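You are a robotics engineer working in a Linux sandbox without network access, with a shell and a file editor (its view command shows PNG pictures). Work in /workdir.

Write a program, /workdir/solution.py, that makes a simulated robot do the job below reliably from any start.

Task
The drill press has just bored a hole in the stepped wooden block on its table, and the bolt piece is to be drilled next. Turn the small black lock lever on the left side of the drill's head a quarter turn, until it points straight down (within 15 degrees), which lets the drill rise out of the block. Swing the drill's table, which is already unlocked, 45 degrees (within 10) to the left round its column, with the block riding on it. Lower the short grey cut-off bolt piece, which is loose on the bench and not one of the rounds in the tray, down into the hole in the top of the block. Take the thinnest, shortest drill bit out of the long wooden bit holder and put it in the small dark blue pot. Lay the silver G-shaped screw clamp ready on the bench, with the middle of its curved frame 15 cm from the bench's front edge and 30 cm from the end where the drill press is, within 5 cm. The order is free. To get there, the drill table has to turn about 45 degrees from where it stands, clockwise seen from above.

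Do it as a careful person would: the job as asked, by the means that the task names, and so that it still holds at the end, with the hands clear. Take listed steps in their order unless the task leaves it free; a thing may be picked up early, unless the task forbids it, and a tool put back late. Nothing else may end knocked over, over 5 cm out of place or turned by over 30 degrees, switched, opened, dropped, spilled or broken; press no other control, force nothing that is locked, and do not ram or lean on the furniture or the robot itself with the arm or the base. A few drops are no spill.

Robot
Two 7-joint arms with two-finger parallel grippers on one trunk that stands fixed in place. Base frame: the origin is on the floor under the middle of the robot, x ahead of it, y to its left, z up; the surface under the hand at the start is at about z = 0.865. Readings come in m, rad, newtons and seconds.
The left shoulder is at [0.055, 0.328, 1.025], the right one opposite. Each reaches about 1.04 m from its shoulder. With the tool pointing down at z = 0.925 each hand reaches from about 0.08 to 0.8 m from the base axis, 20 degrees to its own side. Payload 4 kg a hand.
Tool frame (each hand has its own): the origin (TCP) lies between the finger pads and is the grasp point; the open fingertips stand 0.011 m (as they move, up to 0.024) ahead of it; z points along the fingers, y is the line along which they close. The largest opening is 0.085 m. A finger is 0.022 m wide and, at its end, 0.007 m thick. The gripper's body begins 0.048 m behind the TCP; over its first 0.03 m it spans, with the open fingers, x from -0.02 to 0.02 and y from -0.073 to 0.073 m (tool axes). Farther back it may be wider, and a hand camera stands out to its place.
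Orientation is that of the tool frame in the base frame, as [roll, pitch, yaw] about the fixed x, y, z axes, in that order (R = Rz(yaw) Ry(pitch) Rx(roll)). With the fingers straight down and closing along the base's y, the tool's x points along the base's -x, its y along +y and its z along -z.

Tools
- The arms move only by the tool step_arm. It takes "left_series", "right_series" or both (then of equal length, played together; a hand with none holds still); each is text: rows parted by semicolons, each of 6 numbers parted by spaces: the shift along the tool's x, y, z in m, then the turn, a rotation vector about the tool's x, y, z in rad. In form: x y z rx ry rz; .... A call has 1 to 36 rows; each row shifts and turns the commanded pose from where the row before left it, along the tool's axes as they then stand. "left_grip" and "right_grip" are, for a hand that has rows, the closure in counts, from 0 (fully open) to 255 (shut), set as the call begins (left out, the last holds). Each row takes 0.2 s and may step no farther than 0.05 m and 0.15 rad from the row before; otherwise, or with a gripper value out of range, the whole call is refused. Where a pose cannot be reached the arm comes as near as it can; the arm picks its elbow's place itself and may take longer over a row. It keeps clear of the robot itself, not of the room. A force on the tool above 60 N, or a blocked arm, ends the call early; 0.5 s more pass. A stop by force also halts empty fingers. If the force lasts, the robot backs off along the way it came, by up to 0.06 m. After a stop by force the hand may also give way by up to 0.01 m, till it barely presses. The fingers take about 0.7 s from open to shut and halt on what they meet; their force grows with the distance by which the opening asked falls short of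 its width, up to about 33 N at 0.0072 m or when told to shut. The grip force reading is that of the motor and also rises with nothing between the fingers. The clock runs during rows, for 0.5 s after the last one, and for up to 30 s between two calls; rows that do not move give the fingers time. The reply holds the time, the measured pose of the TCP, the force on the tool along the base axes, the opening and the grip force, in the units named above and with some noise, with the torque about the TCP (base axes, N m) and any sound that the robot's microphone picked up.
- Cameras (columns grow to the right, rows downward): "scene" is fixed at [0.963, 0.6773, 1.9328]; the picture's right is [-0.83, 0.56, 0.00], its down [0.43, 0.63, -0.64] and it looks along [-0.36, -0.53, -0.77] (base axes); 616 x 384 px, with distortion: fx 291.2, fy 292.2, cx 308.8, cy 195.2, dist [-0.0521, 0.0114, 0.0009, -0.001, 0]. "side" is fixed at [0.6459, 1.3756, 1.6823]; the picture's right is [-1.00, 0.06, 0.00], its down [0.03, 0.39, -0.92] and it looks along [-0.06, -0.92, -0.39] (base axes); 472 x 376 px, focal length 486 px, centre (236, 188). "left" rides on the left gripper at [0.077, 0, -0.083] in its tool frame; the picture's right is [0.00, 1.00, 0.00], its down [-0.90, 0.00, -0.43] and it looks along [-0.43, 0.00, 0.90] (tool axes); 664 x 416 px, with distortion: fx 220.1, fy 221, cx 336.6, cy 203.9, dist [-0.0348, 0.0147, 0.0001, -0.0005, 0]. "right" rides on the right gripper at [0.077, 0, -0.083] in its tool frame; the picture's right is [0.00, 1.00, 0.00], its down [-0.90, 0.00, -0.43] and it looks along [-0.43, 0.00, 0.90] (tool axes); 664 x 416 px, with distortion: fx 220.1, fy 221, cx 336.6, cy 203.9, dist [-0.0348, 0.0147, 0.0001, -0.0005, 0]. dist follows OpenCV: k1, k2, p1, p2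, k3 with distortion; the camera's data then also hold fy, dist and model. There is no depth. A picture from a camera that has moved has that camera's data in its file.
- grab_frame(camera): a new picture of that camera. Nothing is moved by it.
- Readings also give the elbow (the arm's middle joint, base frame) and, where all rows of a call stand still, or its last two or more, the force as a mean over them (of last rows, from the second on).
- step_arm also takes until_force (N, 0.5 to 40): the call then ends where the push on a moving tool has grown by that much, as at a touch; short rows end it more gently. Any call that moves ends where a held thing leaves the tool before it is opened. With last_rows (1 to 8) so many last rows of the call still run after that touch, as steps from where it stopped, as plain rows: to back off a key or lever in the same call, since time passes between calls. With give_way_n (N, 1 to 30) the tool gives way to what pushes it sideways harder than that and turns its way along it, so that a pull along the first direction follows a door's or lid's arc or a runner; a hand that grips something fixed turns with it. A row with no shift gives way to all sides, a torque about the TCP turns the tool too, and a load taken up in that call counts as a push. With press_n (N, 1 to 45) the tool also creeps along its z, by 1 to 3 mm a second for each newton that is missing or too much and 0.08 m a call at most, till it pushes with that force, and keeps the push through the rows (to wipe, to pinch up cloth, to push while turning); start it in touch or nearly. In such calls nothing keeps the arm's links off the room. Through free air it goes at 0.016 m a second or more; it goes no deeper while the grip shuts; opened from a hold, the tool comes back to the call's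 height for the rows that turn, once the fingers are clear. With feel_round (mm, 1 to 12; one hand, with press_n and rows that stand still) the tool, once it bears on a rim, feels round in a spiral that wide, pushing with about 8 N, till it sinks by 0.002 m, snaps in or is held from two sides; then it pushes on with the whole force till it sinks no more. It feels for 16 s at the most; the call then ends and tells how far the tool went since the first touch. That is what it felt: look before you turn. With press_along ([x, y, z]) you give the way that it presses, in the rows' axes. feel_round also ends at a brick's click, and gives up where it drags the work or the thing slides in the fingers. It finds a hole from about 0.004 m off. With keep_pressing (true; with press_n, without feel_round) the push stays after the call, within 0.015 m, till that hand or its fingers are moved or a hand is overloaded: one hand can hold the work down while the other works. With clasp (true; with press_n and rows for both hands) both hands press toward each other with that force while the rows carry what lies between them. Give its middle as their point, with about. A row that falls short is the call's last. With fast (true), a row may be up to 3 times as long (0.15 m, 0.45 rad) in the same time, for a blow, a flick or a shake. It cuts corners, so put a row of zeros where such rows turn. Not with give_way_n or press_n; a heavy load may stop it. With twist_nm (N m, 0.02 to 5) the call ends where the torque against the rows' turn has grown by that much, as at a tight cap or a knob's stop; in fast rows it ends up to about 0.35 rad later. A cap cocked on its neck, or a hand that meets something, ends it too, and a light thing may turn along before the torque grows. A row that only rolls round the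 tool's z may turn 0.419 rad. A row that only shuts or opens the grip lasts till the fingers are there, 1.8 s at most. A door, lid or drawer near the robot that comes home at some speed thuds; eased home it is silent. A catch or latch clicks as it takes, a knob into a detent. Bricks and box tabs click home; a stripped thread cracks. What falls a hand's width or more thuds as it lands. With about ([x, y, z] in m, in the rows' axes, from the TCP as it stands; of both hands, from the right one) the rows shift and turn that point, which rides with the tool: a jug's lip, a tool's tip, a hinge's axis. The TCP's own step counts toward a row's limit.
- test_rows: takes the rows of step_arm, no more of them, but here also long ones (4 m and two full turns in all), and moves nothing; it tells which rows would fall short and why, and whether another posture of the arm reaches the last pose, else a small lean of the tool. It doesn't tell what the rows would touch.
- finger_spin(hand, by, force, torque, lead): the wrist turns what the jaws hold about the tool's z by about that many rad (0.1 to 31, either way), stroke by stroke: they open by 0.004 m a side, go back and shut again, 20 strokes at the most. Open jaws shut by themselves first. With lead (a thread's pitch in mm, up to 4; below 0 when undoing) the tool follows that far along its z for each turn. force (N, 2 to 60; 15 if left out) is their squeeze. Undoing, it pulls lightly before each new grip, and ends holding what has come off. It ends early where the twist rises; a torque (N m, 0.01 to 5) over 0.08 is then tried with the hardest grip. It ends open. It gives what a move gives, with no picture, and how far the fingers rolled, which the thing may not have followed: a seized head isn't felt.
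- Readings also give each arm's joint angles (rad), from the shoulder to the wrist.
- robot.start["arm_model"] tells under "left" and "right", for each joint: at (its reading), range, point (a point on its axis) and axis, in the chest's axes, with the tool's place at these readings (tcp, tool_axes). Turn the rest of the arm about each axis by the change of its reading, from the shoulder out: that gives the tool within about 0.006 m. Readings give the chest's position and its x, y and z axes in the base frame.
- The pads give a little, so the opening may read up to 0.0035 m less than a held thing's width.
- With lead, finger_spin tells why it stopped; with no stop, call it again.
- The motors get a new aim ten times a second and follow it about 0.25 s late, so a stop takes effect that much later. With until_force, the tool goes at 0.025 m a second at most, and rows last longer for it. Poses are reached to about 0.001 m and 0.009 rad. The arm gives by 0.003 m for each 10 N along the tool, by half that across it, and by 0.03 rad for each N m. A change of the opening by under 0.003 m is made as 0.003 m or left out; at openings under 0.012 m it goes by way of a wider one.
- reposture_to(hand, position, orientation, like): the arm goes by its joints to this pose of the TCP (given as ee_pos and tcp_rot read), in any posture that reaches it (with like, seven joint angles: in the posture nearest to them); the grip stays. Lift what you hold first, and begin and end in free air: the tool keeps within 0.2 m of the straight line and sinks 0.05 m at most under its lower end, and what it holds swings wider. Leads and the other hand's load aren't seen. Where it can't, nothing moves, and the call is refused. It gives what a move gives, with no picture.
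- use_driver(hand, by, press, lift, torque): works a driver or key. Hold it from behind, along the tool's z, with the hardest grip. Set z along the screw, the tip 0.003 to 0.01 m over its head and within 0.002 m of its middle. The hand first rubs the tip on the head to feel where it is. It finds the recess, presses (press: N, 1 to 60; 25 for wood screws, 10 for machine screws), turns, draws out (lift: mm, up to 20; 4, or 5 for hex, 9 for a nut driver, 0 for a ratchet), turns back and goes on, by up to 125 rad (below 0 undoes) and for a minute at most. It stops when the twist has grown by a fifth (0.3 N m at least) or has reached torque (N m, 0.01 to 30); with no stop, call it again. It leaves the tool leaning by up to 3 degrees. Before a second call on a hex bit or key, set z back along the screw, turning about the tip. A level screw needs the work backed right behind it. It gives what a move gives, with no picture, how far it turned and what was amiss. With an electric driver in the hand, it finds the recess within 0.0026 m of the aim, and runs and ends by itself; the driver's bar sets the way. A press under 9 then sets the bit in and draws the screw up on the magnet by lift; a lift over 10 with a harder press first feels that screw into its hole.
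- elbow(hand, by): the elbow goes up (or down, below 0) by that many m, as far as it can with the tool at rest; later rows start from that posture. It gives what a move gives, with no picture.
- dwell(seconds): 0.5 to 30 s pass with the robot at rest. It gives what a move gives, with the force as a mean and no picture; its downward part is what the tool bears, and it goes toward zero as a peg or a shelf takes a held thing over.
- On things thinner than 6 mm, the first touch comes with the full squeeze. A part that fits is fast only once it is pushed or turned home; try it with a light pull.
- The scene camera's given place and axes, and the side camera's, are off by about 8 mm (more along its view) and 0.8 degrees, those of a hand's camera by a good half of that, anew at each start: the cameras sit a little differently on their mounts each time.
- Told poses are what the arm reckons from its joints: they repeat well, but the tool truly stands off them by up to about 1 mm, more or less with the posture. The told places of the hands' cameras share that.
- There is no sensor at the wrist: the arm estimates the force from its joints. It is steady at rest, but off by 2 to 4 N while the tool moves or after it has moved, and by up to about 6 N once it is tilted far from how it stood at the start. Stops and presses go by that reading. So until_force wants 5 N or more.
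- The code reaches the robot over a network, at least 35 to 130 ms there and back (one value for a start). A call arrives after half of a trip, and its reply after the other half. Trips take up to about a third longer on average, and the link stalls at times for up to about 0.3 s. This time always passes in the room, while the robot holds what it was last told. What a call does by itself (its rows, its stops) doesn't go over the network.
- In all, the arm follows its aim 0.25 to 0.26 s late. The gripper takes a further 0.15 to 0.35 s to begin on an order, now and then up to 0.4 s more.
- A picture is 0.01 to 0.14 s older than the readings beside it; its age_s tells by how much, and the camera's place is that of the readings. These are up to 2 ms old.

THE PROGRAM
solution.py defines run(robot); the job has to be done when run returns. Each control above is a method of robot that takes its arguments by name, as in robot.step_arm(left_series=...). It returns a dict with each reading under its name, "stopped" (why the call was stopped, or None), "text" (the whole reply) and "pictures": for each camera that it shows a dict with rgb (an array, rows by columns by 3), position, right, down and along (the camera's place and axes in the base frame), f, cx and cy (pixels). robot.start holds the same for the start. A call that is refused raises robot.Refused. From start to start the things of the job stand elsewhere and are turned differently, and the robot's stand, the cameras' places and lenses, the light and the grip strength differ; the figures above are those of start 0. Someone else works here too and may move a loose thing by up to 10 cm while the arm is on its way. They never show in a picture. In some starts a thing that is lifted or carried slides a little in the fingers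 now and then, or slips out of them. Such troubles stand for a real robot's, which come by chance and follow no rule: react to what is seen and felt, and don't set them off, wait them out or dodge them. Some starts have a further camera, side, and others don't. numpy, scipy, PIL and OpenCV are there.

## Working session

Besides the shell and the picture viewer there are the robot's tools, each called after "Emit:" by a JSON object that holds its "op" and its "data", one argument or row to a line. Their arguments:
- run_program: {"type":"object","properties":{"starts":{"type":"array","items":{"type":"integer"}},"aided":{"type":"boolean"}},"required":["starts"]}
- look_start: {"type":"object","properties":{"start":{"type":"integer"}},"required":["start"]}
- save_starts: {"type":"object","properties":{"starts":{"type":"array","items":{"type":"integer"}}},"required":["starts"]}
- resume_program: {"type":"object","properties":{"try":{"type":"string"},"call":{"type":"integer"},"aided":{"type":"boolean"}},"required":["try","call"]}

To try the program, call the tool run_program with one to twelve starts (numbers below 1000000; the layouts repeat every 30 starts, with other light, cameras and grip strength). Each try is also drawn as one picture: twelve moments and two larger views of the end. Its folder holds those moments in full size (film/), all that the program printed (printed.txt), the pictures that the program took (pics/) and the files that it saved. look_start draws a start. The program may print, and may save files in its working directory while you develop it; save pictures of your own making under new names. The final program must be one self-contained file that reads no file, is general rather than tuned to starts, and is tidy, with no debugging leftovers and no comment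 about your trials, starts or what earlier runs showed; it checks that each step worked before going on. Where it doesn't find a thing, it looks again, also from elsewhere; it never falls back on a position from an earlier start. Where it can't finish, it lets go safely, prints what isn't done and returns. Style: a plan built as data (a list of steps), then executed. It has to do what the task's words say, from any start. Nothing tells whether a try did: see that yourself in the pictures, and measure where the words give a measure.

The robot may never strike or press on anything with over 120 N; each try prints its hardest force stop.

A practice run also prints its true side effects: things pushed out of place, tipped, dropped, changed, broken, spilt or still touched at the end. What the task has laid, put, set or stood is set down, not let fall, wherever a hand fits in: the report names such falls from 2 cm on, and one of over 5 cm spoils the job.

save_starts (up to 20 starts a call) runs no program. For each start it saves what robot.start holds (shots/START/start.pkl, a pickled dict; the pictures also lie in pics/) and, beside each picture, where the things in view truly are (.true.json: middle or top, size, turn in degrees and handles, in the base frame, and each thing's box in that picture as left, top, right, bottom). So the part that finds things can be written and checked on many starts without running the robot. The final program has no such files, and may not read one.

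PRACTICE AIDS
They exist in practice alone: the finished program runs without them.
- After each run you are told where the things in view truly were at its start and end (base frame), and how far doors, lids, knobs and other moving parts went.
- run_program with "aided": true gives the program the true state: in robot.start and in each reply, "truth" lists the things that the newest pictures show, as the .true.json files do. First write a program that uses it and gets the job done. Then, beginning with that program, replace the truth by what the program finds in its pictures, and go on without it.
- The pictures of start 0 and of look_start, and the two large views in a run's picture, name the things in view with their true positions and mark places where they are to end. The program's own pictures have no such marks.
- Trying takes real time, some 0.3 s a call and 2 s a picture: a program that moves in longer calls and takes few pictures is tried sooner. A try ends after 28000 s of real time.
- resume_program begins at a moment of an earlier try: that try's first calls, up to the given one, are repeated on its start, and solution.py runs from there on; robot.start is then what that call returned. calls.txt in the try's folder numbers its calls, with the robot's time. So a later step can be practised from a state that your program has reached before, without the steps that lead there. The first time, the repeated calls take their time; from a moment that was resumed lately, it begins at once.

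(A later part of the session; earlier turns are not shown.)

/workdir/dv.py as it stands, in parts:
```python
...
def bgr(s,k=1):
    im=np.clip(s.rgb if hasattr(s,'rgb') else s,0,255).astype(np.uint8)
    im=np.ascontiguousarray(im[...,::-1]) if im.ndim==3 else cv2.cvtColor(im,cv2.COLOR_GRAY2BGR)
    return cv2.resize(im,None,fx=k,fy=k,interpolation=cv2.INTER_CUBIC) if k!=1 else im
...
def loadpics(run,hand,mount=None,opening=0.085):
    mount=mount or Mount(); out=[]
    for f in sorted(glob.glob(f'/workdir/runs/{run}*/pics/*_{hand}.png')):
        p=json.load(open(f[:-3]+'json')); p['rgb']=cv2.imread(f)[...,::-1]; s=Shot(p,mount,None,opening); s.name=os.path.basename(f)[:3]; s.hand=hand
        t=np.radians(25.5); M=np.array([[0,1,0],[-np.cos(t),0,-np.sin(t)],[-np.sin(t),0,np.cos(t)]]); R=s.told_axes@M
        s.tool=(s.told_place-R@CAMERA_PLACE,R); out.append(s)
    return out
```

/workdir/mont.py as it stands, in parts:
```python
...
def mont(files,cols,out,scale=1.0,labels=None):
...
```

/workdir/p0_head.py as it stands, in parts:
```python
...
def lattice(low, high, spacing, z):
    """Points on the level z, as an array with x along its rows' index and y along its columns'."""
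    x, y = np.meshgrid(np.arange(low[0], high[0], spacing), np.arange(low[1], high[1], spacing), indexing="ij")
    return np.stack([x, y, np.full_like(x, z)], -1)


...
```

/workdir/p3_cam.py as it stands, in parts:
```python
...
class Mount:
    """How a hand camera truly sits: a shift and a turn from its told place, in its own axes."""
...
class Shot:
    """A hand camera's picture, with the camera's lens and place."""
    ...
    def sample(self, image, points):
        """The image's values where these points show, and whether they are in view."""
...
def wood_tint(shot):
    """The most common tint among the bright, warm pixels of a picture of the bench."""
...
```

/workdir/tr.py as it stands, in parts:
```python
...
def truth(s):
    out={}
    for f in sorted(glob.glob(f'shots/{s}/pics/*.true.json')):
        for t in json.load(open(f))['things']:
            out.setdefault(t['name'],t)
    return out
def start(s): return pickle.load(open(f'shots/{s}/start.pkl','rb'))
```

```bash
cd /workdir && cat p2_cell.py p3_cam.py dv.py dev.py tr.py t4.py solution.py
```

```text
# ---------------------------------------------------------------- the robot and its room

class Cell:
    """The robot, its newest readings, and the solids that its arms keep clear of."""

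    def __init__(self, robot):
        self.robot = robot
        self.reading = robot.start
        self.arms = {hand: Arm(self, hand) for hand in HANDS}
        self.room = {hand: post(at_height(arm.chain.points[0], 0), 0.06, arm.shoulder[2] + 0.06)
                     for hand, arm in self.arms.items()}
        self.room["mast"] = post((-0.02, 0, 0), 0.045, 1.8)
        self.room["mast head"] = Solid(Frame(np.zeros(3)), (-0.13, -0.13, 1.56), (0.16, 0.13, 1.85))

    def call(self, control, **arguments):
        reply = getattr(self.robot, control)(**arguments)
        if "t" in reply:
            self.reading = reply
        return reply


# ---------------------------------------------------------------- pictures

class Mount:
    """How a hand camera truly sits: a shift and a turn from its told place, in its own axes."""

    def __init__(self):
        self.error = np.zeros(6)


class Shot:
    """A hand camera's picture, with the camera's lens and place."""

    def __init__(self, picture, mount, tool, opening):
        self.rgb = np.asarray(picture["rgb"], np.float32)
        self.mount, self.tool, self.opening = mount, tool, opening
        self.told_place = np.array(picture["position"], float)
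        told = np.stack([picture["right"], picture["down"], picture["along"]], 1)
        self.told_axes = Rotation.from_matrix(told).as_matrix()
        self.focal = np.array([picture["f"], picture.get("fy", picture["f"])], float)
        self.centre = np.array([picture["cx"], picture["cy"]], float)
        self.lens = np.array(picture.get("dist", np.zeros(5)), float)

    place = property(lambda self: self.told_place + self.told_axes @ self.mount.error[:3])
    axes = property(lambda self: self.told_axes @ turn(self.mount.error[3:]))

    def distort(self, flat):
        k1, k2, p1, p2, k3 = self.lens
        x, y = flat[..., 0], flat[..., 1]
        r2 = x * x + y * y
        radial = 1 + r2 * (k1 + r2 * (k2 + r2 * k3))
        return np.stack([x * radial + 2 * p1 * x * y + p2 * (r2 + 2 * x * x),
                         y * radial + 2 * p2 * x * y + p1 * (r2 + 2 * y * y)], -1)

    def project(self, points):
        """Pixels (column, row) of points; far outside the picture for points behind the camera."""
        local = (np.asarray(points, float) - self.place) @ self.axes
        flat = np.where(local[..., 2:] > 0.005, local[..., :2] / np.maximum(local[..., 2:], 0.005), 3.0)
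        return self.distort(np.clip(flat, -3, 3)) * self.focal + self.centre

    def rays(self, pixels):
        target = (np.asarray(pixels, float) - self.centre) / self.focal
        flat = target
        for _ in range(8):
            flat = flat + target - self.distort(flat)
        return unit(np.concatenate([flat, np.ones_like(flat[..., :1])], -1)) @ self.axes.T

    def on_level(self, pixels, z):
        """Where the rays through these pixels meet the level z."""
        rays = self.rays(pixels)
        return self.place + rays * ((z - self.place[2]) / np.minimum(rays[..., 2:], -1e-3))

    def from_tool(self, points):
        return self.tool[0] + np.asarray(points, float) @ self.tool[1].T

    @cached_property
    def free(self):
        """1 where the hand's own parts leave the view free, else 0."""
        half, tip = self.opening / 2, fingertip_reach(self.opening)
        parts = [corners((-0.0115, 0.0115), (half - 0.0005, half + 0.008), (tip + 0.001, tip - 0.04)),
                 corners((-0.01, 0.01), (half + 0.004, half + 0.015), (tip - 0.005, tip - 0.045)),
                 np.vstack([corners((-0.02, 0.02), (half, half + 0.03), (tip - 0.042,)),
                            corners((-0.02, 0.024), (0.004 + 0.3 * half, 0.078), (-0.066,))]),
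                 corners((-0.03, 0.04), (0, 0.03), (-0.068, -0.075))]
        mask = np.ones(self.rgb.shape[:2], np.float32)
        for part, side in product(parts, (1, -1)):
            pixels = self.project(self.from_tool(part * [1, side, 1]))
            cv2.fillConvexPoly(mask, cv2.convexHull(np.round(pixels).astype(np.int32)), 0)
        return cv2.erode(mask, np.ones((3, 3)), borderValue=0)

    @cached_property
    def light(self):
        """Logarithm of the brightness."""
        return np.log(self.rgb.mean(2) + 8)

    @cached_property
    def tint(self):
        """Logarithms of red to green and of green to blue, less those of the bench's wood."""
        colour = np.log(cv2.GaussianBlur(self.rgb, (0, 0), 0.6) + 4)
        return colour[..., :2] - colour[..., 1:] - self.mount.wood

    @cached_property
    def grey(self):
        """0 for the colour of the bench's wood, near 1 for things without colour, more for blue."""
        return -self.tint.sum(2) / (0.75 * self.mount.wood.sum())

    @cached_property
    def wood(self):
        """How much a pixel looks like the bare bench, from 0 to 1."""
        off = np.hypot(self.tint[..., 0] / 0.16, np.minimum(self.tint[..., 1], 0) / 0.24)
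        return np.exp(-off ** 4) * np.clip((self.light - 3.3) / 0.5, 0, 1)

    def sample(self, image, points):
        """The image's values where these points show, and whether they are in view."""
        pixels = self.project(points).astype(np.float32)
        shape, count = pixels.shape[:-1], pixels.size // 2
        pixels = np.resize(pixels, (count // 1024 + 1, 1024, 2))
        values, seen = (cv2.remap(layer, pixels, None, cv2.INTER_LINEAR) for layer in (image, self.free))
        return (values.reshape(-1, *image.shape[2:])[:count].reshape(shape + image.shape[2:]),
                (seen.ravel()[:count] > 0.99).reshape(shape))


def wood_tint(shot):
    """The most common tint among the bright, warm pixels of a picture of the bench."""
    colour = np.log(cv2.GaussianBlur(shot.rgb, (0, 0), 1.5) + 4)
    tint = (colour[..., :2] - colour[..., 1:])[(shot.free > 0) & (colour[..., 0] > 4.2)]
    warm = tint[tint.sum(1) > 0.5]
    if len(warm) < 2000:
        raise Trouble(f"a hand's camera shows no wooden bench")
    return np.median(warm, 0).astype(np.float32)


def match_on_bench(first, second, z):
    """Pixel pairs at which two shots show the same spot of the bench's grain."""
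    spacing = 0.0015
    middle = (first.place + second.place) / 2
    points = lattice(middle - (0.3, 0.5, 0), middle + (0.55, 0.5, 0), spacing, z)
    images, usable = [], np.ones(points.shape[:2], bool)
    for shot in (first, second):
        light, seen = shot.sample(shot.light, points)
        detail = cv2.GaussianBlur(light, (0, 0), 1.3) - cv2.GaussianBlur(light, (0, 0), 7)
        images.append(np.clip(128 + 900 * detail, 0, 255).astype(np.uint8))
        steep = (shot.place[2] - z) / norm(points - shot.place) > 0.5
        usable &= cv2.blur((seen & steep & (shot.sample(shot.wood, points)[0] > 0.3)).astype(np.float32), (45, 45)) > 0.96
    spots = cv2.goodFeaturesToTrack(images[0], 150, 0.01, 14, mask=usable.astype(np.uint8), blockSize=15)
    if spots is None:
        return np.zeros((0, 2)), np.zeros((0, 2))
    moved = cv2.calcOpticalFlowPyrLK(*images, spots, None, winSize=(29, 29), maxLevel=2)[0]
    spots, moved = spots[:, 0], moved[:, 0]
    alike = np.array([cv2.matchTemplate(cv2.getRectSubPix(images[0], (29, 29), a), cv2.getRectSubPix(images[1], (29, 29), b),
                                        cv2.TM_CCOEFF_NORMED)[0, 0] for a, b in zip(spots, moved)]) > 0.7
    return tuple(shot.project(points[0, 0] + spacing * np.c_[at[alike, ::-1], np.zeros(alike.sum())])
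                 for shot, at in ((first, spots), (second, moved)))
import json,pickle,sys,time,os,glob
import numpy as np
for f in sorted(glob.glob('/workdir/p[0-9]_*.py')): exec(compile(open(f).read(),f,'exec'))
np.set_printoptions(precision=4,suppress=True,linewidth=200)
from mont import mont
def load(run,mounts=None):
    mounts=mounts or {h:Mount() for h in HANDS}; out=[]
    with open(glob.glob(f'/workdir/runs/{run}*/shots.pkl')[0],'rb') as f:
        while True:
            try: h,p,pl,ax,op=pickle.load(f)[:5]
            except EOFError: break
            s=Shot(p,mounts[h],(pl,ax),op); s.hand=h; out.append(s)
    return out
def bgr(s,k=1):
    im=np.clip(s.rgb if hasattr(s,'rgb') else s,0,255).astype(np.uint8)
    im=np.ascontiguousarray(im[...,::-1]) if im.ndim==3 else cv2.cvtColor(im,cv2.COLOR_GRAY2BGR)
    return cv2.resize(im,None,fx=k,fy=k,interpolation=cv2.INTER_CUBIC) if k!=1 else im
def poly(im,s,pts,k=1,col=(0,255,0),closed=False):
    pts=np.array(pts,float)
    if closed: pts=np.vstack([pts,pts[:1]])
    P=np.concatenate([np.linspace(a,b,8) for a,b in zip(pts,pts[1:])]); u=s.project(P)
    if np.abs(u).max()<1100: cv2.polylines(im,[np.round(((u+.5)*k-.5)*16).astype(np.int32)],False,col,1,cv2.LINE_AA,4)
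def wire(im,s,so,k=1,col=(0,255,0)):
    l,h,r=np.array(so.low),np.array(so.high),so.rounding; ring=[]
    for (cx,cy),a0 in zip([(h[0]-r,h[1]-r),(l[0]+r,h[1]-r),(l[0]+r,l[1]+r),(h[0]-r,l[1]+r)],(0,90,180,270)):
        ring+=[np.array([cx,cy,0])+r*heading(a0+a) for a in((0,30,60,90) if r else (0,))]
    ring=np.array(ring)
    for z in(l[2],h[2]): poly(im,s,so.frame.to_base(ring+[0,0,z]),k,col,True)
    for p in ring[::max(1,len(ring)//4)]: poly(im,s,so.frame.to_base([p+[0,0,l[2]],p+[0,0,h[2]]]),k,col)
def mark(im,s,p,k=1,col=(0,0,255),r=4):
    for u in np.atleast_2d(s.project(p)):
        if np.abs(u).max()<2000: cv2.circle(im,tuple(np.round(((u+.5)*k-.5)*16).astype(int).tolist()),int(r*16),col,1,cv2.LINE_AA,4)
def tri(obs):
    A=np.zeros((3,3));b=np.zeros(3)
    for s,u in obs:
        r=s.rays(u); M=np.eye(3)-np.outer(r,r); A+=M; b+=M@s.place
    p=np.linalg.solve(A,b); return p,[float(norm(s.project(p)-u).round(1)) for s,u in obs]
def loadpics(run,hand,mount=None,opening=0.085):
    mount=mount or Mount(); out=[]
    for f in sorted(glob.glob(f'/workdir/runs/{run}*/pics/*_{hand}.png')):
        p=json.load(open(f[:-3]+'json')); p['rgb']=cv2.imread(f)[...,::-1]; s=Shot(p,mount,None,opening); s.name=os.path.basename(f)[:3]; s.hand=hand
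        t=np.radians(25.5); M=np.array([[0,1,0],[-np.cos(t),0,-np.sin(t)],[-np.sin(t),0,np.cos(t)]]); R=s.told_axes@M
        s.tool=(s.told_place-R@CAMERA_PLACE,R); out.append(s)
    return out
import json,pickle,sys,time
import numpy as np
from dv import *
np.set_printoptions(precision=4,suppress=True,linewidth=200)
def view(cam,target):
    d=np.array(target,float)-cam; R=aim(bearing(d),np.degrees(np.arctan2(-d[2],np.hypot(*d[:2])))-25.5); return np.array(cam)-R@CAMERA_PLACE,R
def rough_room(c,dx=0,dy=0):
    B=Frame(np.array([dx,dy,0.]))
    c.room.update(bench=Solid(B,(0.2,-0.38,0),(1.1,1.5,0.865)),wall=Solid(B,(1.1,-2,0),(1.5,2,3)),
      base=Solid(B,(0.55,-0.39,0.8),(0.86,-0.21,0.9)),table=Solid(B,(0.56,-0.39,0.96),(0.82,-0.21,0.99)),
      column=post(B.to_base((0.781,-0.3,0.8)),0.04,0.6),head=Solid(B,(0.575,-0.39,1.26),(1.0,-0.255,1.36)),cover=Solid(B,(0.585,-0.39,1.35),(1.02,-0.22,1.43)),
      quill=post(B.to_base((0.652,-0.311,1.03)),0.028,0.3))
def log(a,tag=''):
    r=a.cell.reading; print(tag,a.hand,'t',r['t'],r['stopped'],a.place,'F',a.force,'w',a.opening,a.read('finger_force'),'q',a.q.round(2),{k:v for k,v in r.items() if not k.startswith(('left_','right_','chest')) and 'allow a turn' not in k and k not in('t','stopped','text','pictures','truth','arm_model')},flush=True)
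def go(a,pose,*more,**kw):
    w=a.reach([Way([pose,*more])],**kw); log(a,'go d=%s'%w.direct); return w
def pic(a):
    p=a.cell.robot.grab_frame(camera=a.hand)['pictures'][a.hand]
    with open('shots.pkl','ab') as f: pickle.dump((a.hand,p,a.place,a.axes,a.opening),f)
    return p

def patch(robot):
    if 'arm_model' not in robot.start: robot.start['arm_model']=pickle.load(open('/workdir/shots/0/start.pkl','rb'))['arm_model']
def true(c,cams=('side',)):
    out={}
    for k in cams:
        r=c.robot.grab_frame(camera=k)
        for t in r['truth']: out[t['name']]=t
    return out
import json,glob,pickle,numpy as np
def truth(s):
    out={}
    for f in sorted(glob.glob(f'shots/{s}/pics/*.true.json')):
        for t in json.load(open(f))['things']:
            out.setdefault(t['name'],t)
    return out
def start(s): return pickle.load(open(f'shots/{s}/start.pkl','rb'))
from dv import *
m=Mount(); S=loadpics('004','left',m); m.wood=wood_tint(S[0]); print(m.wood)
T=load('008'); print([(t.told_axes.T@t.tool[1]).round(4) for t in T[:1]],[t.tool[1].T@(t.told_place-t.tool[0]) for t in T[:5]])
for t in T: t.mount=m
M=[(a,b,*match_on_bench(a,b,0.865)) for a,b in combinations(S[:6],2)]; print([len(x[2]) for x in M])
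def res(x):
    m.error=x[:6]; return np.concatenate([((a.on_level(u,x[6])-b.on_level(v,x[6]))[:,:2]/0.001).ravel() for a,b,u,v in M if len(u)]+[x[:3]/0.003,x[3:6]/0.006])
r=least_squares(res,np.r_[np.zeros(6),0.865],loss='cauchy',x_scale=0.001); print(r.x*1000,np.median(np.abs(r.fun)),np.median(np.abs(res(np.r_[np.zeros(6),0.865])))); res(r.x)
def ov(s):
    im=bgr(s); im[cv2.Canny((s.free*255).astype(np.uint8),50,100)>0]=(0,255,0); return im
mont([ov(S[1]),ov(T[0]),ov(T[-1]),bgr(S[1].grey*170),bgr(S[1].wood*255),bgr(128+S[1].tint[...,0]*400)],3,'v/a.png',1)
import sys; sys.path.insert(0,'/workdir')
from dev import *
def run(robot):
    patch(robot); c=Cell(robot); rough_room(c); L,Rr=c.arms['left'],c.arms['right']
    del c.room['table']
    H=np.array([0.6815,-0.2172,1.034])
    R=aim(-50,50); off=R@np.array([-0.009,0,0.0215]); t=H+[0,0,0.0175]-off
    go(L,(t+[0,0,0.06]-heading(-50)*0.08,R),margin=-0.03); pic(L)
    for d in ([0.03,0,0.02],[0.02,0.015,0.008],[0.02,-0.015,0.008],[0,0,0.004]):
        L.glide((t+[0,0,d[2]]-heading(-50)*d[0]+heading(40)*d[1],R)); pic(L)
    L.glide((t-[0,0,0.013],R),pace=0.003,until_force=6,contact=True); log(L,f'down {t}'); pic(L)
    T=true(c,('left',)); print(T.get('cut-off bolt piece'),T.get('holding block bore'))
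    if L.place[2]>t[2]-0.005:
        L.step([np.zeros(6)]*3,press_n=10,feel_round=5,press_along=(-UP@L.axes).tolist()); log(L,'feel'); print(c.reading['text'][-400:]); pic(L)
        T=true(c,('left',)); print(T.get('cut-off bolt piece'),T.get('holding block bore'))
    L.grip(0.025); log(L); pic(L); L.shift(np.array([0,0,0.02])); pic(L);  L.shift(-heading(-50)*0.06); pic(L)
    T=true(c,('left',)); print(T.get('cut-off bolt piece'),T.get('holding block bore'))
```

View /workdir/start0/pics/000_scene.png

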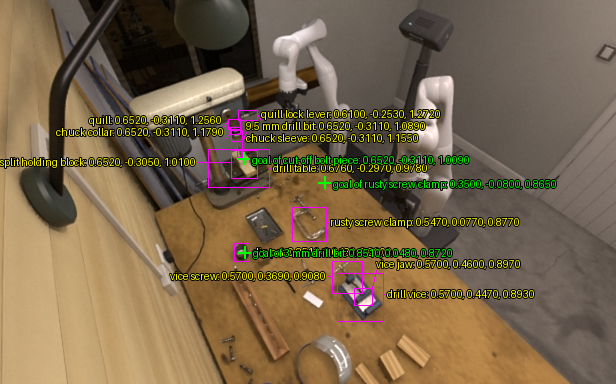

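```bash
cd /workdir && python -c "
from tr import *
T=truth(0)
for k,t in T.items(): print(k,{a:b for a,b in t.items() if a not in('name','box')})
"; ls runs runs/004*/pics; cat mont.py zoom.py
```

```text
quill lock lever {'centre': [0.61, -0.253, 1.272], 'handles': [[0.589, -0.252, 1.272]], 'moves': 'turns', 'axis': [-0.08, 1.0, 0.0], 'pivot': [0.635, -0.262, 1.272], 'now': 90.0, 'shut_open': [0.0, 90.0]}
drill table {'centre': [0.676, -0.297, 0.978], 'handles': [[0.565, -0.3, 0.981]], 'moves': 'turns', 'axis': [0.0, 0.0, -1.0], 'pivot': [0.781, -0.3, 0.987], 'now': 0.0, 'shut_open': [0.0, 60.0]}
cut-off bolt piece {'centre': [0.656, -0.183, 0.878], 'size': [0.01, 0.01, 0.027], 'yaw': -9.0, 'tilt': 0, 'foot_top_z': [0.865, 0.892]}
holding block bore {'top': [0.652, -0.311, 1.009], 'size': [0.01, 0.01], 'yaw': -90.0}
3 mm drill bit {'centre': [0.91, 0.436, 0.903], 'size': [0.003, 0.003, 0.061], 'yaw': 30.0, 'tilt': 180, 'foot_top_z': [0.873, 0.934]}
dip pot {'centre': [0.851, 0.048, 0.89], 'size': [0.052, 0.052, 0.05], 'yaw': 48.0, 'tilt': 0, 'foot_top_z': [0.865, 0.915]}
rusty screw clamp {'centre': [0.547, 0.077, 0.877], 'size': [0.16, 0.099, 0.025], 'yaw': -91.0, 'tilt': 0, 'foot_top_z': [0.864, 0.89]}
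workbench {'top': [0.65, 0.54, 0.865], 'size': [1.44, 0.84], 'yaw': -90.0}
chuck sleeve {'centre': [0.652, -0.311, 1.155], 'handles': [[0.652, -0.311, 1.159]], 'moves': 'turns', 'axis': [0.0, 0.0, 1.0], 'pivot': [0.652, -0.311, 1.2], 'now': 0.0, 'shut_open': [-290.0, 700.0]}
9.5 mm drill bit {'centre': [0.652, -0.311, 1.089], 'size': [0.01, 0.01, 0.13], 'yaw': -90.0, 'tilt': 0, 'foot_top_z': [1.024, 1.154]}
chuck collar {'centre': [0.652, -0.311, 1.179], 'handles': [[0.652, -0.311, 1.181]], 'moves': 'turns', 'axis': [0.0, 0.0, -1.0], 'pivot': [0.652, -0.311, 1.2], 'now': -0.0, 'shut_open': [0.0, 360.0]}
vice screw {'centre': [0.57, 0.369, 0.908], 'handles': [[0.57, 0.33, 0.908]], 'moves': 'turns', 'axis': [0.0, 1.0, 0.0], 'pivot': [0.57, 0.322, 0.908], 'now': -0.0, 'shut_open': [-4200.0, 3540.0]}
quill {'centre': [0.652, -0.311, 1.256], 'moves': 'slides', 'axis': [0.0, 0.0, -1.0], 'now': -0.0, 'shut_open': [-0.036, 0.014]}
split holding block {'centre': [0.652, -0.305, 1.01], 'size': [0.172, 0.052, 0.047], 'yaw': -90.0, 'tilt': 0, 'foot_top_z': [0.987, 1.034]}
vice jaw {'centre': [0.57, 0.46, 0.897], 'moves': 'slides', 'axis': [0.0, 1.0, 0.0], 'now': -0.0, 'shut_open': [-0.035, 0.03]}
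drill vice {'centre': [0.57, 0.447, 0.893], 'size': [0.145, 0.1, 0.056], 'yaw': -90.0, 'tilt': 0, 'foot_top_z': [0.865, 0.921]}
runs:
003_start0
004_start0
005_start0
006_start0
007_start0
008_start0

runs/004_start0/pics:
000_left.json
000_left.png
000_right.json
000_right.png
000_scene.json
000_scene.png
000_side.json
000_side.png
003_right.json
003_right.png
006_left.json
006_left.png
008_left.json
008_left.png
011_left.json
011_left.png
013_left.json
013_left.png
015_left.json
015_left.png
018_left.json
018_left.png
020_left.json
020_left.png
024_right.json
024_right.png
025_side.json
025_side.png
026_scene.json
026_scene.png
028_right.json
028_right.png
030_right.json
030_right.png
import sys,cv2,numpy as np
def mont(files,cols,out,scale=1.0,labels=None):
    ims=[cv2.imread(f) if isinstance(f,str) else f for f in files]
    ims=[cv2.resize(i,None,fx=scale,fy=scale,interpolation=cv2.INTER_CUBIC if scale>1 else cv2.INTER_AREA) if scale!=1 else i.copy() for i in ims]
    h=max(i.shape[0] for i in ims); w=max(i.shape[1] for i in ims)
    rows=(len(ims)+cols-1)//cols
    M=np.zeros((rows*h,cols*w,3),np.uint8)
    for k,i in enumerate(ims):
        lab=labels[k] if labels else (files[k][-32:] if isinstance(files[k],str) else '')
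        cv2.putText(i,str(lab),(3,12),cv2.FONT_HERSHEY_SIMPLEX,0.4,(0,255,255),1)
        M[k//cols*h:k//cols*h+i.shape[0],k%cols*w:k%cols*w+i.shape[1]]=i
    cv2.imwrite(out,M)
if __name__=='__main__':
    mont(sys.argv[4:],int(sys.argv[2]),sys.argv[1],float(sys.argv[3]))
import sys,cv2
from mont import mont
# zoom.py out cols scale file:x0,y0,x1,y1 ...
ims=[];lab=[]
for a in sys.argv[4:]:
    f,b=a.split(':'); x0,y0,x1,y1=map(int,b.split(',')); ims.append(cv2.imread(f)[y0:y1,x0:x1]); lab.append(f[-14:]+' '+b)
mont(ims,int(sys.argv[2]),sys.argv[1],float(sys.argv[3]),lab)
```

```bash
cd /workdir && python mont.py v/a.png 3 1 runs/004*/pics/000_left.png runs/004*/pics/000_right.png runs/004*/pics/003_right.png runs/004*/pics/006_left.png runs/004*/pics/008_left.png runs/004*/pics/011_left.png runs/004*/pics/013_left.png runs/004*/pics/015_left.png runs/004*/pics/018_left.png runs/004*/pics/020_left.png runs/004*/pics/024_right.png runs/004*/pics/028_right.png; python -c "
from dv import *
for h in HANDS:
  for s in loadpics('004',h): print(h,s.name,s.place,s.axes[:,2])"
```

```text
left 000 [0.2972 0.3358 1.2126] [ 0.4305 -0.0001 -0.9026]
left 006 [0.5004 0.301  1.3004] [ 0.2647 -0.0045 -0.9643]
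left 008 [0.6506 0.3304 1.1505] [ 0.7067  0.0011 -0.7075]
left 011 [0.7606 0.421  1.0498] [ 0.7061  0.001  -0.7081]
left 013 [0.7216 0.1495 1.1505] [ 0.4311 -0.3325 -0.8388]
left 015 [0.5197 0.0809 1.1197] [ 0.1569 -0.0825 -0.9842]
left 018 [ 0.5298 -0.0012  1.1998] [ 0.4102 -0.8136 -0.4121]
left 020 [ 0.5519 -0.0486  1.3295] [ 0.3362 -0.8816 -0.3312]
right 000 [ 0.2976 -0.335   1.2112] [ 0.4297 -0.0005 -0.903 ]
right 003 [ 0.3381 -0.4042  1.3114] [ 0.3859  0.1397 -0.9119]
right 024 [ 0.35   -0.2493  1.249 ] [ 0.3055  0.9456 -0.1123]
right 028 [ 0.3518 -0.2586  1.2589] [ 0.433   0.8897 -0.1444]
right 030 [ 0.3532 -0.2599  1.2578] [ 0.4473  0.8812 -0.153 ]
```

View /workdir/v/a.png

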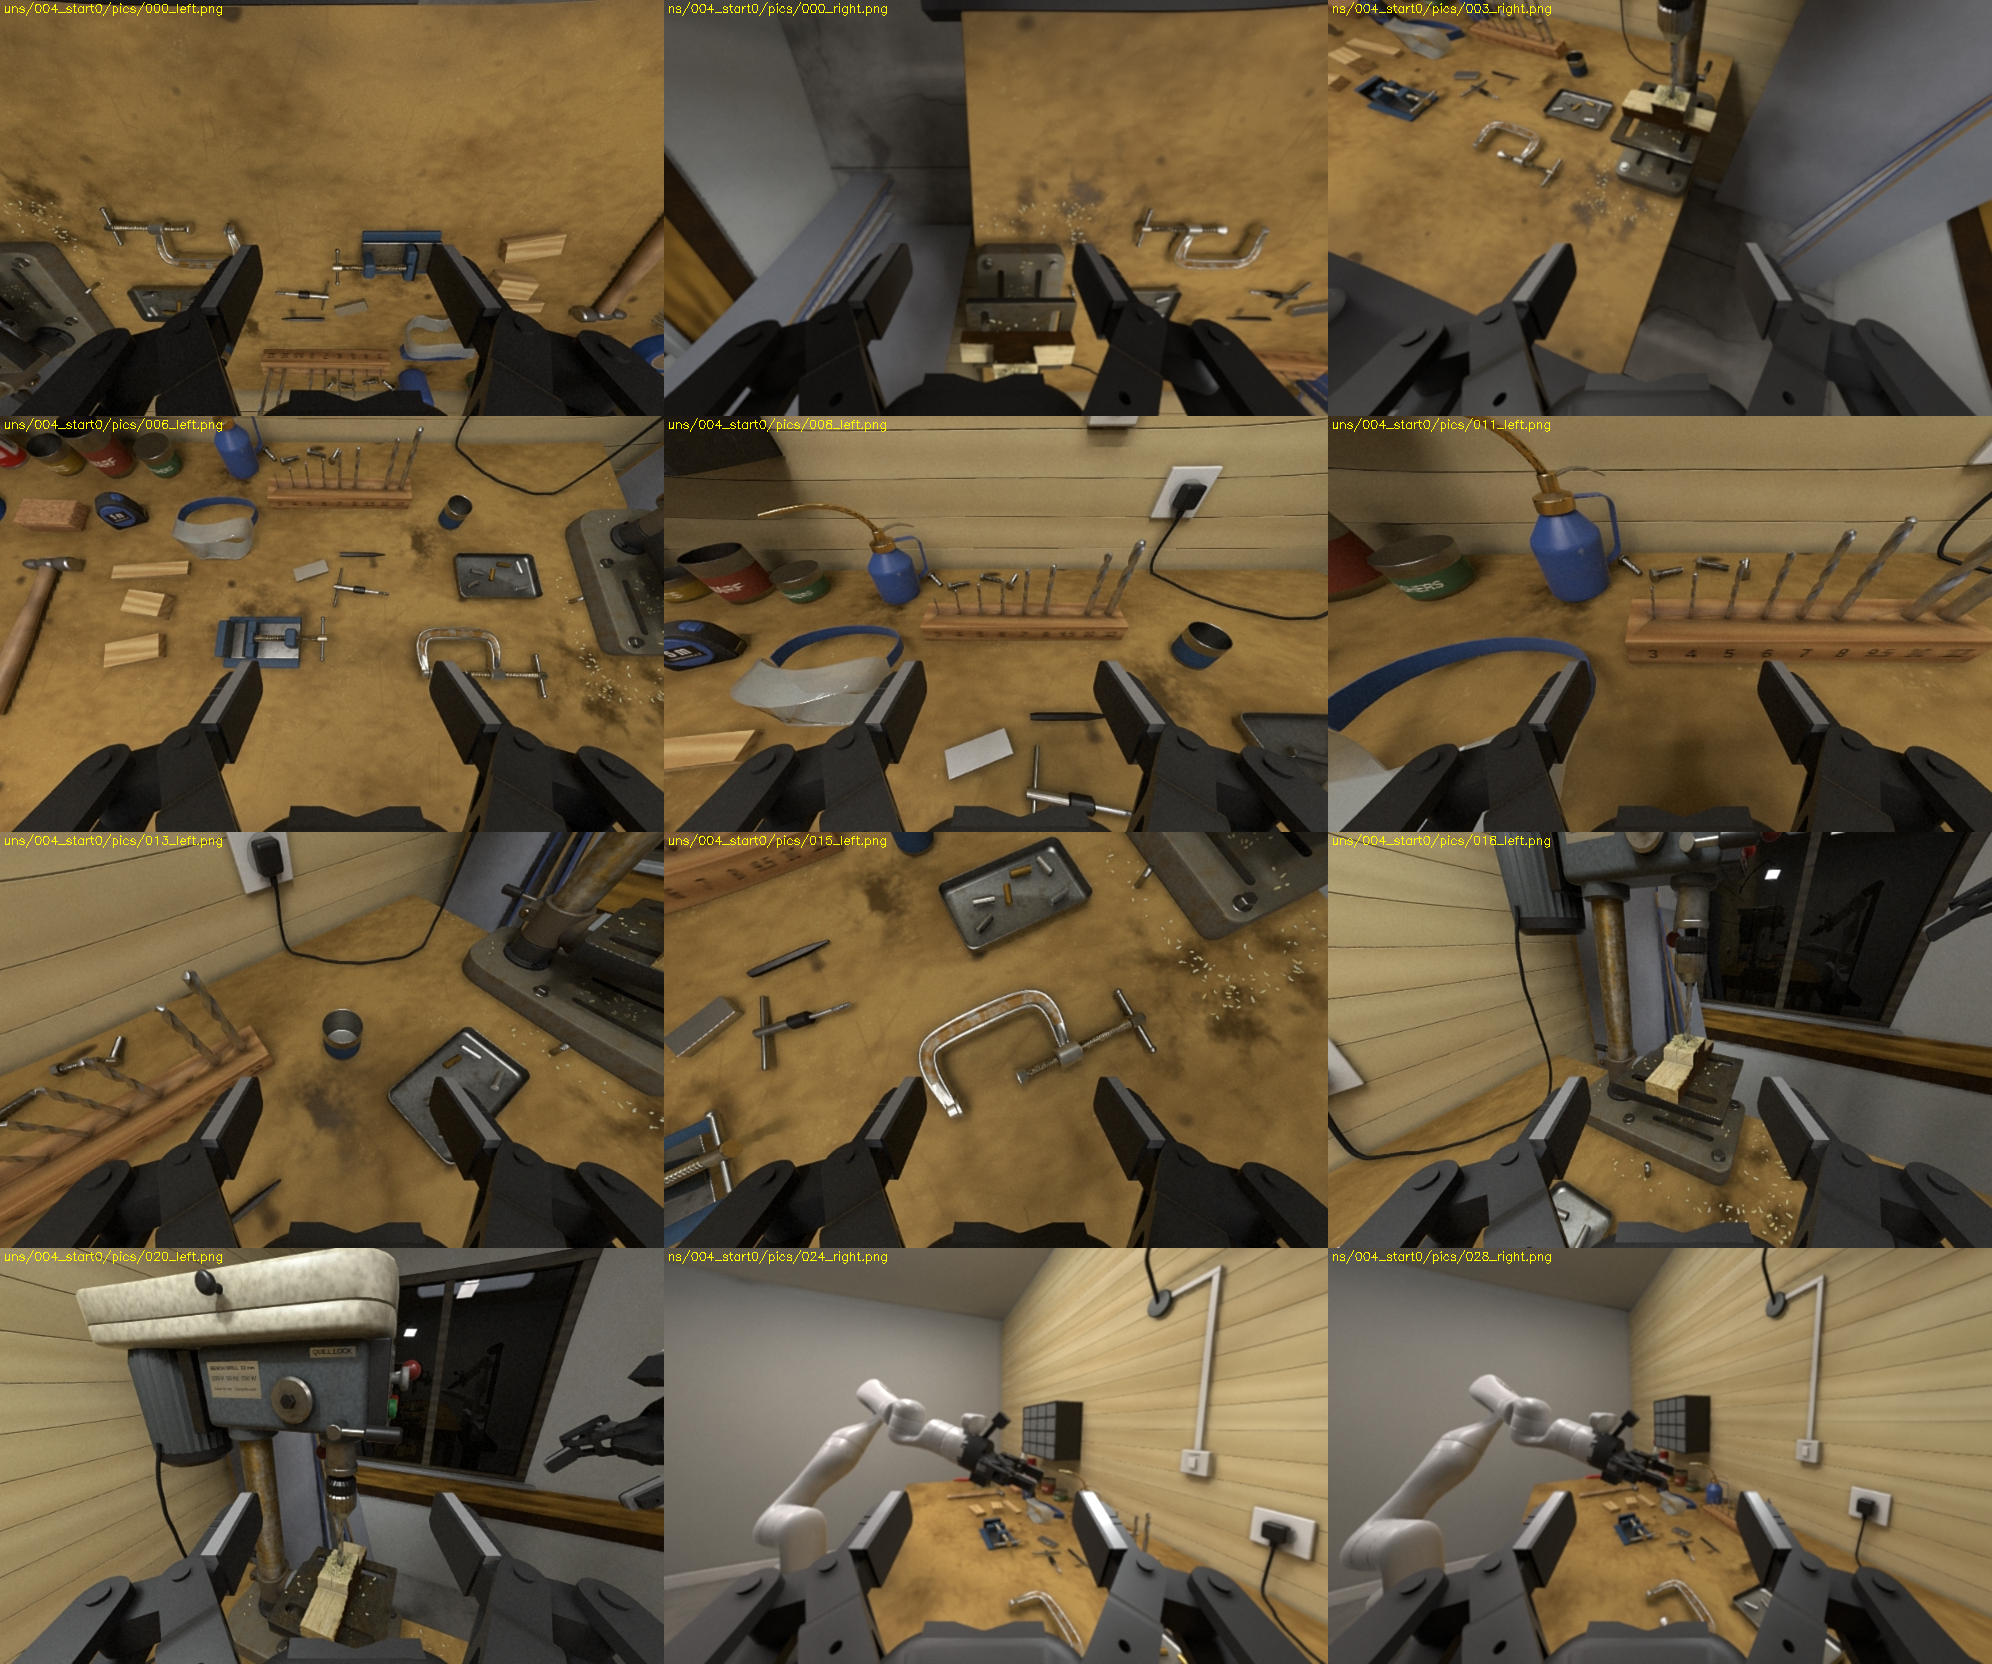

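```bash
cd /workdir && python -c "
from tr import *
for s in range(30):
    T=truth(s); d=np.array(T['workbench']['top'])-[0.65,0.54,0.865] if 'workbench' in T else None
    def g(n,k='centre'):
        if n not in T: return '      -       '
        p=np.array(T[n][k])-d; return '%.3f,%6.3f'%tuple(p[:2])+(' %4d'%T[n]['yaw'] if 'yaw' in T[n] else '')
    print('%2d'%s,'d %.2f %5.2f %.3f'%tuple(d),'|tb',g('drill table','pivot'),T['drill table']['now'],'|bore',g('holding block bore','top'),'|bolt',g('cut-off bolt piece'),'|bit',g('3 mm drill bit'),'|pot',g('dip pot'),'|cl',g('rusty screw clamp'),'|v',g('drill vice'))
"
```

```text
 0 d 0.00  0.00 0.000 |tb 0.781,-0.300 0.0 |bore 0.652,-0.311  -90 |bolt 0.656,-0.183   -9 |bit 0.910, 0.436   30 |pot 0.851, 0.048   48 |cl 0.547, 0.077  -91 |v 0.570, 0.447  -90
 1 d 0.05 -0.10 0.000 |tb 0.781,-0.300 0.0 |bore 0.652,-0.311  -90 |bolt 0.341,-0.186  153 |bit       -        |pot 0.817,-0.010  -57 |cl 0.552, 0.145  -90 |v 0.570, 0.447  -90
 2 d 0.00  0.05 0.000 |tb 0.781,-0.300 0.0 |bore 0.652,-0.311  -90 |bolt 0.277,-0.142  -39 |bit       -        |pot 1.003, 0.081 -140 |cl 0.552, 0.145  -90 |v       -       
 3 d 0.00 -0.05 0.000 |tb 0.781,-0.300 0.0 |bore 0.652,-0.311  -90 |bolt 0.431,-0.187 -132 |bit 0.910, 0.436   30 |pot 1.015, 0.128   41 |cl 0.552, 0.145  -90 |v       -       
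 4 d 0.00 -0.15 0.000 |tb 0.781,-0.300 0.0 |bore 0.652,-0.311  -90 |bolt 0.495, 0.036  -68 |bit       -        |pot 0.980, 0.084  177 |cl 0.552, 0.145  -90 |v 0.570, 0.447  -90
 5 d 0.05 -0.10 0.000 |tb 0.781,-0.300 0.0 |bore 0.652,-0.311  -90 |bolt 0.464,-0.017  -27 |bit       -        |pot 0.834, 0.359   27 |cl 0.552, 0.145  -90 |v 0.570, 0.447  -90
 6 d 0.00  0.05 0.000 |tb 0.781,-0.300 0.0 |bore 0.652,-0.311  -90 |bolt 0.451, 0.066   17 |bit 0.910, 0.436   30 |pot 1.034, 0.084   57 |cl 0.552, 0.145  -90 |v       -       
 7 d 0.00 -0.05 0.000 |tb 0.781,-0.300 0.0 |bore 0.652,-0.311  -90 |bolt 0.455, 0.119   97 |bit 0.910, 0.436   30 |pot 0.998, 0.131  -57 |cl 0.552, 0.145  -90 |v       -       
 8 d 0.00  0.05 0.000 |tb 0.781,-0.300 0.0 |bore 0.652,-0.311  -90 |bolt 0.294,-0.188  105 |bit       -        |pot 0.821,-0.026   24 |cl 0.552, 0.145  -90 |v       -       
 9 d 0.00  0.05 0.000 |tb 0.781,-0.300 0.0 |bore 0.652,-0.311  -90 |bolt 0.283,-0.091 -143 |bit 0.910, 0.436   30 |pot 1.022, 0.066   74 |cl 0.552, 0.145  -90 |v       -       
10 d 0.00  0.15 0.000 |tb 0.781,-0.300 0.0 |bore 0.652,-0.311  -90 |bolt 0.395,-0.081 -165 |bit 0.910, 0.436   30 |pot 1.056, 0.101   17 |cl 0.552, 0.145  -90 |v       -       
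11 d 0.05 -0.10 0.000 |tb 0.781,-0.300 0.0 |bore 0.652,-0.311  -90 |bolt 0.543,-0.057  -41 |bit 0.910, 0.436   30 |pot 0.816, 0.085 -172 |cl 0.552, 0.145  -90 |v       -       
12 d 0.00  0.05 0.000 |tb 0.781,-0.300 0.0 |bore 0.652,-0.311  -90 |bolt 0.475,-0.112   25 |bit 0.910, 0.436   30 |pot 0.678, 0.140 -100 |cl 0.552, 0.145  -90 |v       -       
13 d 0.00 -0.05 0.000 |tb 0.781,-0.300 0.0 |bore 0.652,-0.311  -90 |bolt 0.349,-0.152  -71 |bit 0.910, 0.436   30 |pot 0.816,-0.040  -26 |cl 0.552, 0.145  -90 |v       -       
14 d 0.00 -0.05 0.000 |tb 0.781,-0.300 0.0 |bore 0.652,-0.311  -90 |bolt 0.348,-0.045  -74 |bit 0.910, 0.436   30 |pot 0.814, 0.190   25 |cl 0.544, 0.147  -86 |v       -       
15 d 0.00  0.00 0.000 |tb 0.781,-0.300 0.0 |bore 0.652,-0.311  -90 |bolt 0.425, 0.046 -143 |bit 0.910, 0.436   30 |pot 1.017, 0.059  -13 |cl 0.551, 0.211  -93 |v       -       
16 d 0.00  0.10 0.000 |tb 0.781,-0.300 0.0 |bore 0.652,-0.311  -90 |bolt 0.327,-0.133   37 |bit 0.910, 0.436   30 |pot 0.714, 0.130  141 |cl 0.552, 0.145  -90 |v       -       
17 d 0.05 -0.20 0.000 |tb 0.781,-0.300 0.0 |bore 0.652,-0.311  -90 |bolt 0.438,-0.150   -3 |bit       -        |pot 0.728, 0.126 -126 |cl 0.552, 0.145  -90 |v 0.570, 0.447  -90
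18 d 0.10 -0.05 0.000 |tb 0.781,-0.300 0.0 |bore 0.652,-0.311  -90 |bolt 0.579,-0.127   61 |bit       -        |pot 0.647, 0.122  -20 |cl 0.552, 0.145  -90 |v 0.570, 0.447  -90
19 d 0.05  0.10 0.000 |tb 0.781,-0.300 0.0 |bore 0.652,-0.311  -90 |bolt 0.683,-0.167  -17 |bit       -        |pot 0.723, 0.111  161 |cl 0.552, 0.145  -90 |v       -       
20 d 0.00 -0.05 0.000 |tb 0.781,-0.300 0.0 |bore 0.652,-0.311  -90 |bolt 0.627, 0.013  -28 |bit       -        |pot 0.833,-0.050   -4 |cl 0.552, 0.145  -90 |v 0.570, 0.447  -90
21 d 0.00 -0.05 0.000 |tb 0.781,-0.300 0.0 |bore 0.652,-0.311  -90 |bolt 0.350,-0.059  112 |bit 0.910, 0.436   30 |pot 0.828,-0.079   62 |cl 0.552, 0.145  -90 |v       -       
22 d 0.05  0.00 0.000 |tb 0.781,-0.300 0.0 |bore 0.652,-0.311  -90 |bolt 0.583,-0.182   48 |bit 0.910, 0.436   30 |pot 0.825, 0.250   81 |cl 0.552, 0.145  -90 |v 0.570, 0.447  -90
23 d 0.00 -0.15 0.000 |tb 0.781,-0.300 0.0 |bore 0.652,-0.311  -90 |bolt 0.278,-0.082  -16 |bit       -        |pot 1.002, 0.227  130 |cl 0.536, 0.147  -92 |v 0.570, 0.447  -90
24 d 0.00  0.05 0.000 |tb 0.781,-0.300 0.0 |bore 0.652,-0.311  -90 |bolt 0.295,-0.056  -34 |bit 0.910, 0.436   30 |pot 0.822, 0.044  -25 |cl 0.569, 0.043  -80 |v       -       
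25 d 0.00 -0.15 0.000 |tb 0.781,-0.300 0.0 |bore 0.652,-0.311  -90 |bolt 0.568, 0.063   25 |bit 0.910, 0.436   30 |pot 1.003, 0.070  -55 |cl 0.541, 0.188  -84 |v 0.570, 0.447  -90
26 d 0.00 -0.15 0.000 |tb 0.781,-0.300 0.0 |bore 0.652,-0.311  -90 |bolt 0.381,-0.073  121 |bit       -        |pot 1.010, 0.219   98 |cl 0.552, 0.145  -90 |v 0.570, 0.447  -90
27 d 0.00 -0.15 0.000 |tb 0.781,-0.300 0.0 |bore 0.652,-0.311  -90 |bolt 0.582, 0.034   -4 |bit       -        |pot 0.834, 0.250 -144 |cl 0.552, 0.145  -90 |v 0.570, 0.447  -90
28 d 0.00 -0.05 0.000 |tb 0.781,-0.300 0.0 |bore 0.652,-0.311  -90 |bolt 0.469,-0.190  -43 |bit 0.910, 0.436   30 |pot 0.811, 0.236 -165 |cl 0.552, 0.145  -90 |v       -       
29 d 0.10 -0.05 0.000 |tb 0.781,-0.300 0.0 |bore 0.652,-0.311  -90 |bolt 0.280,-0.174    8 |bit       -        |pot 0.848,-0.069  -10 |cl 0.544, 0.063  -83 |v 0.570, 0.447  -90
```

```bash
cd /workdir && cat > t6.py <<'E'
from dv import *
from tr import *
def start_shots(s):
    st=start(s); out={}
    for h in HANDS:
        m=Mount(); sh=Shot(st['pictures'][h],m,(np.array(st[h+'_ee_pos']),Rotation.from_euler('xyz',st[h+'_tcp_rot']).as_matrix()),st[h+'_grip_width']); m.wood=wood_tint(sh); out[h]=sh
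    return out
if __name__=='__main__':
    ims=[]
    for s in (10,17,18,16):
        S=start_shots(s)
        P=lattice((0.1,-0.8),(0.9,0.6),0.003,0.865)
        for h in HANDS:
            v,seen=S[h].sample(S[h].rgb,P); ims.append(bgr(v*seen[...,None])[::-1,::-1].copy())
            v,seen=S[h].sample(S[h].wood,P); ims.append(bgr(v*seen*255)[::-1,::-1].copy())
    mont(ims,4,'v/a.png',1)
E
python t6.py
```

```text
(no output)
```

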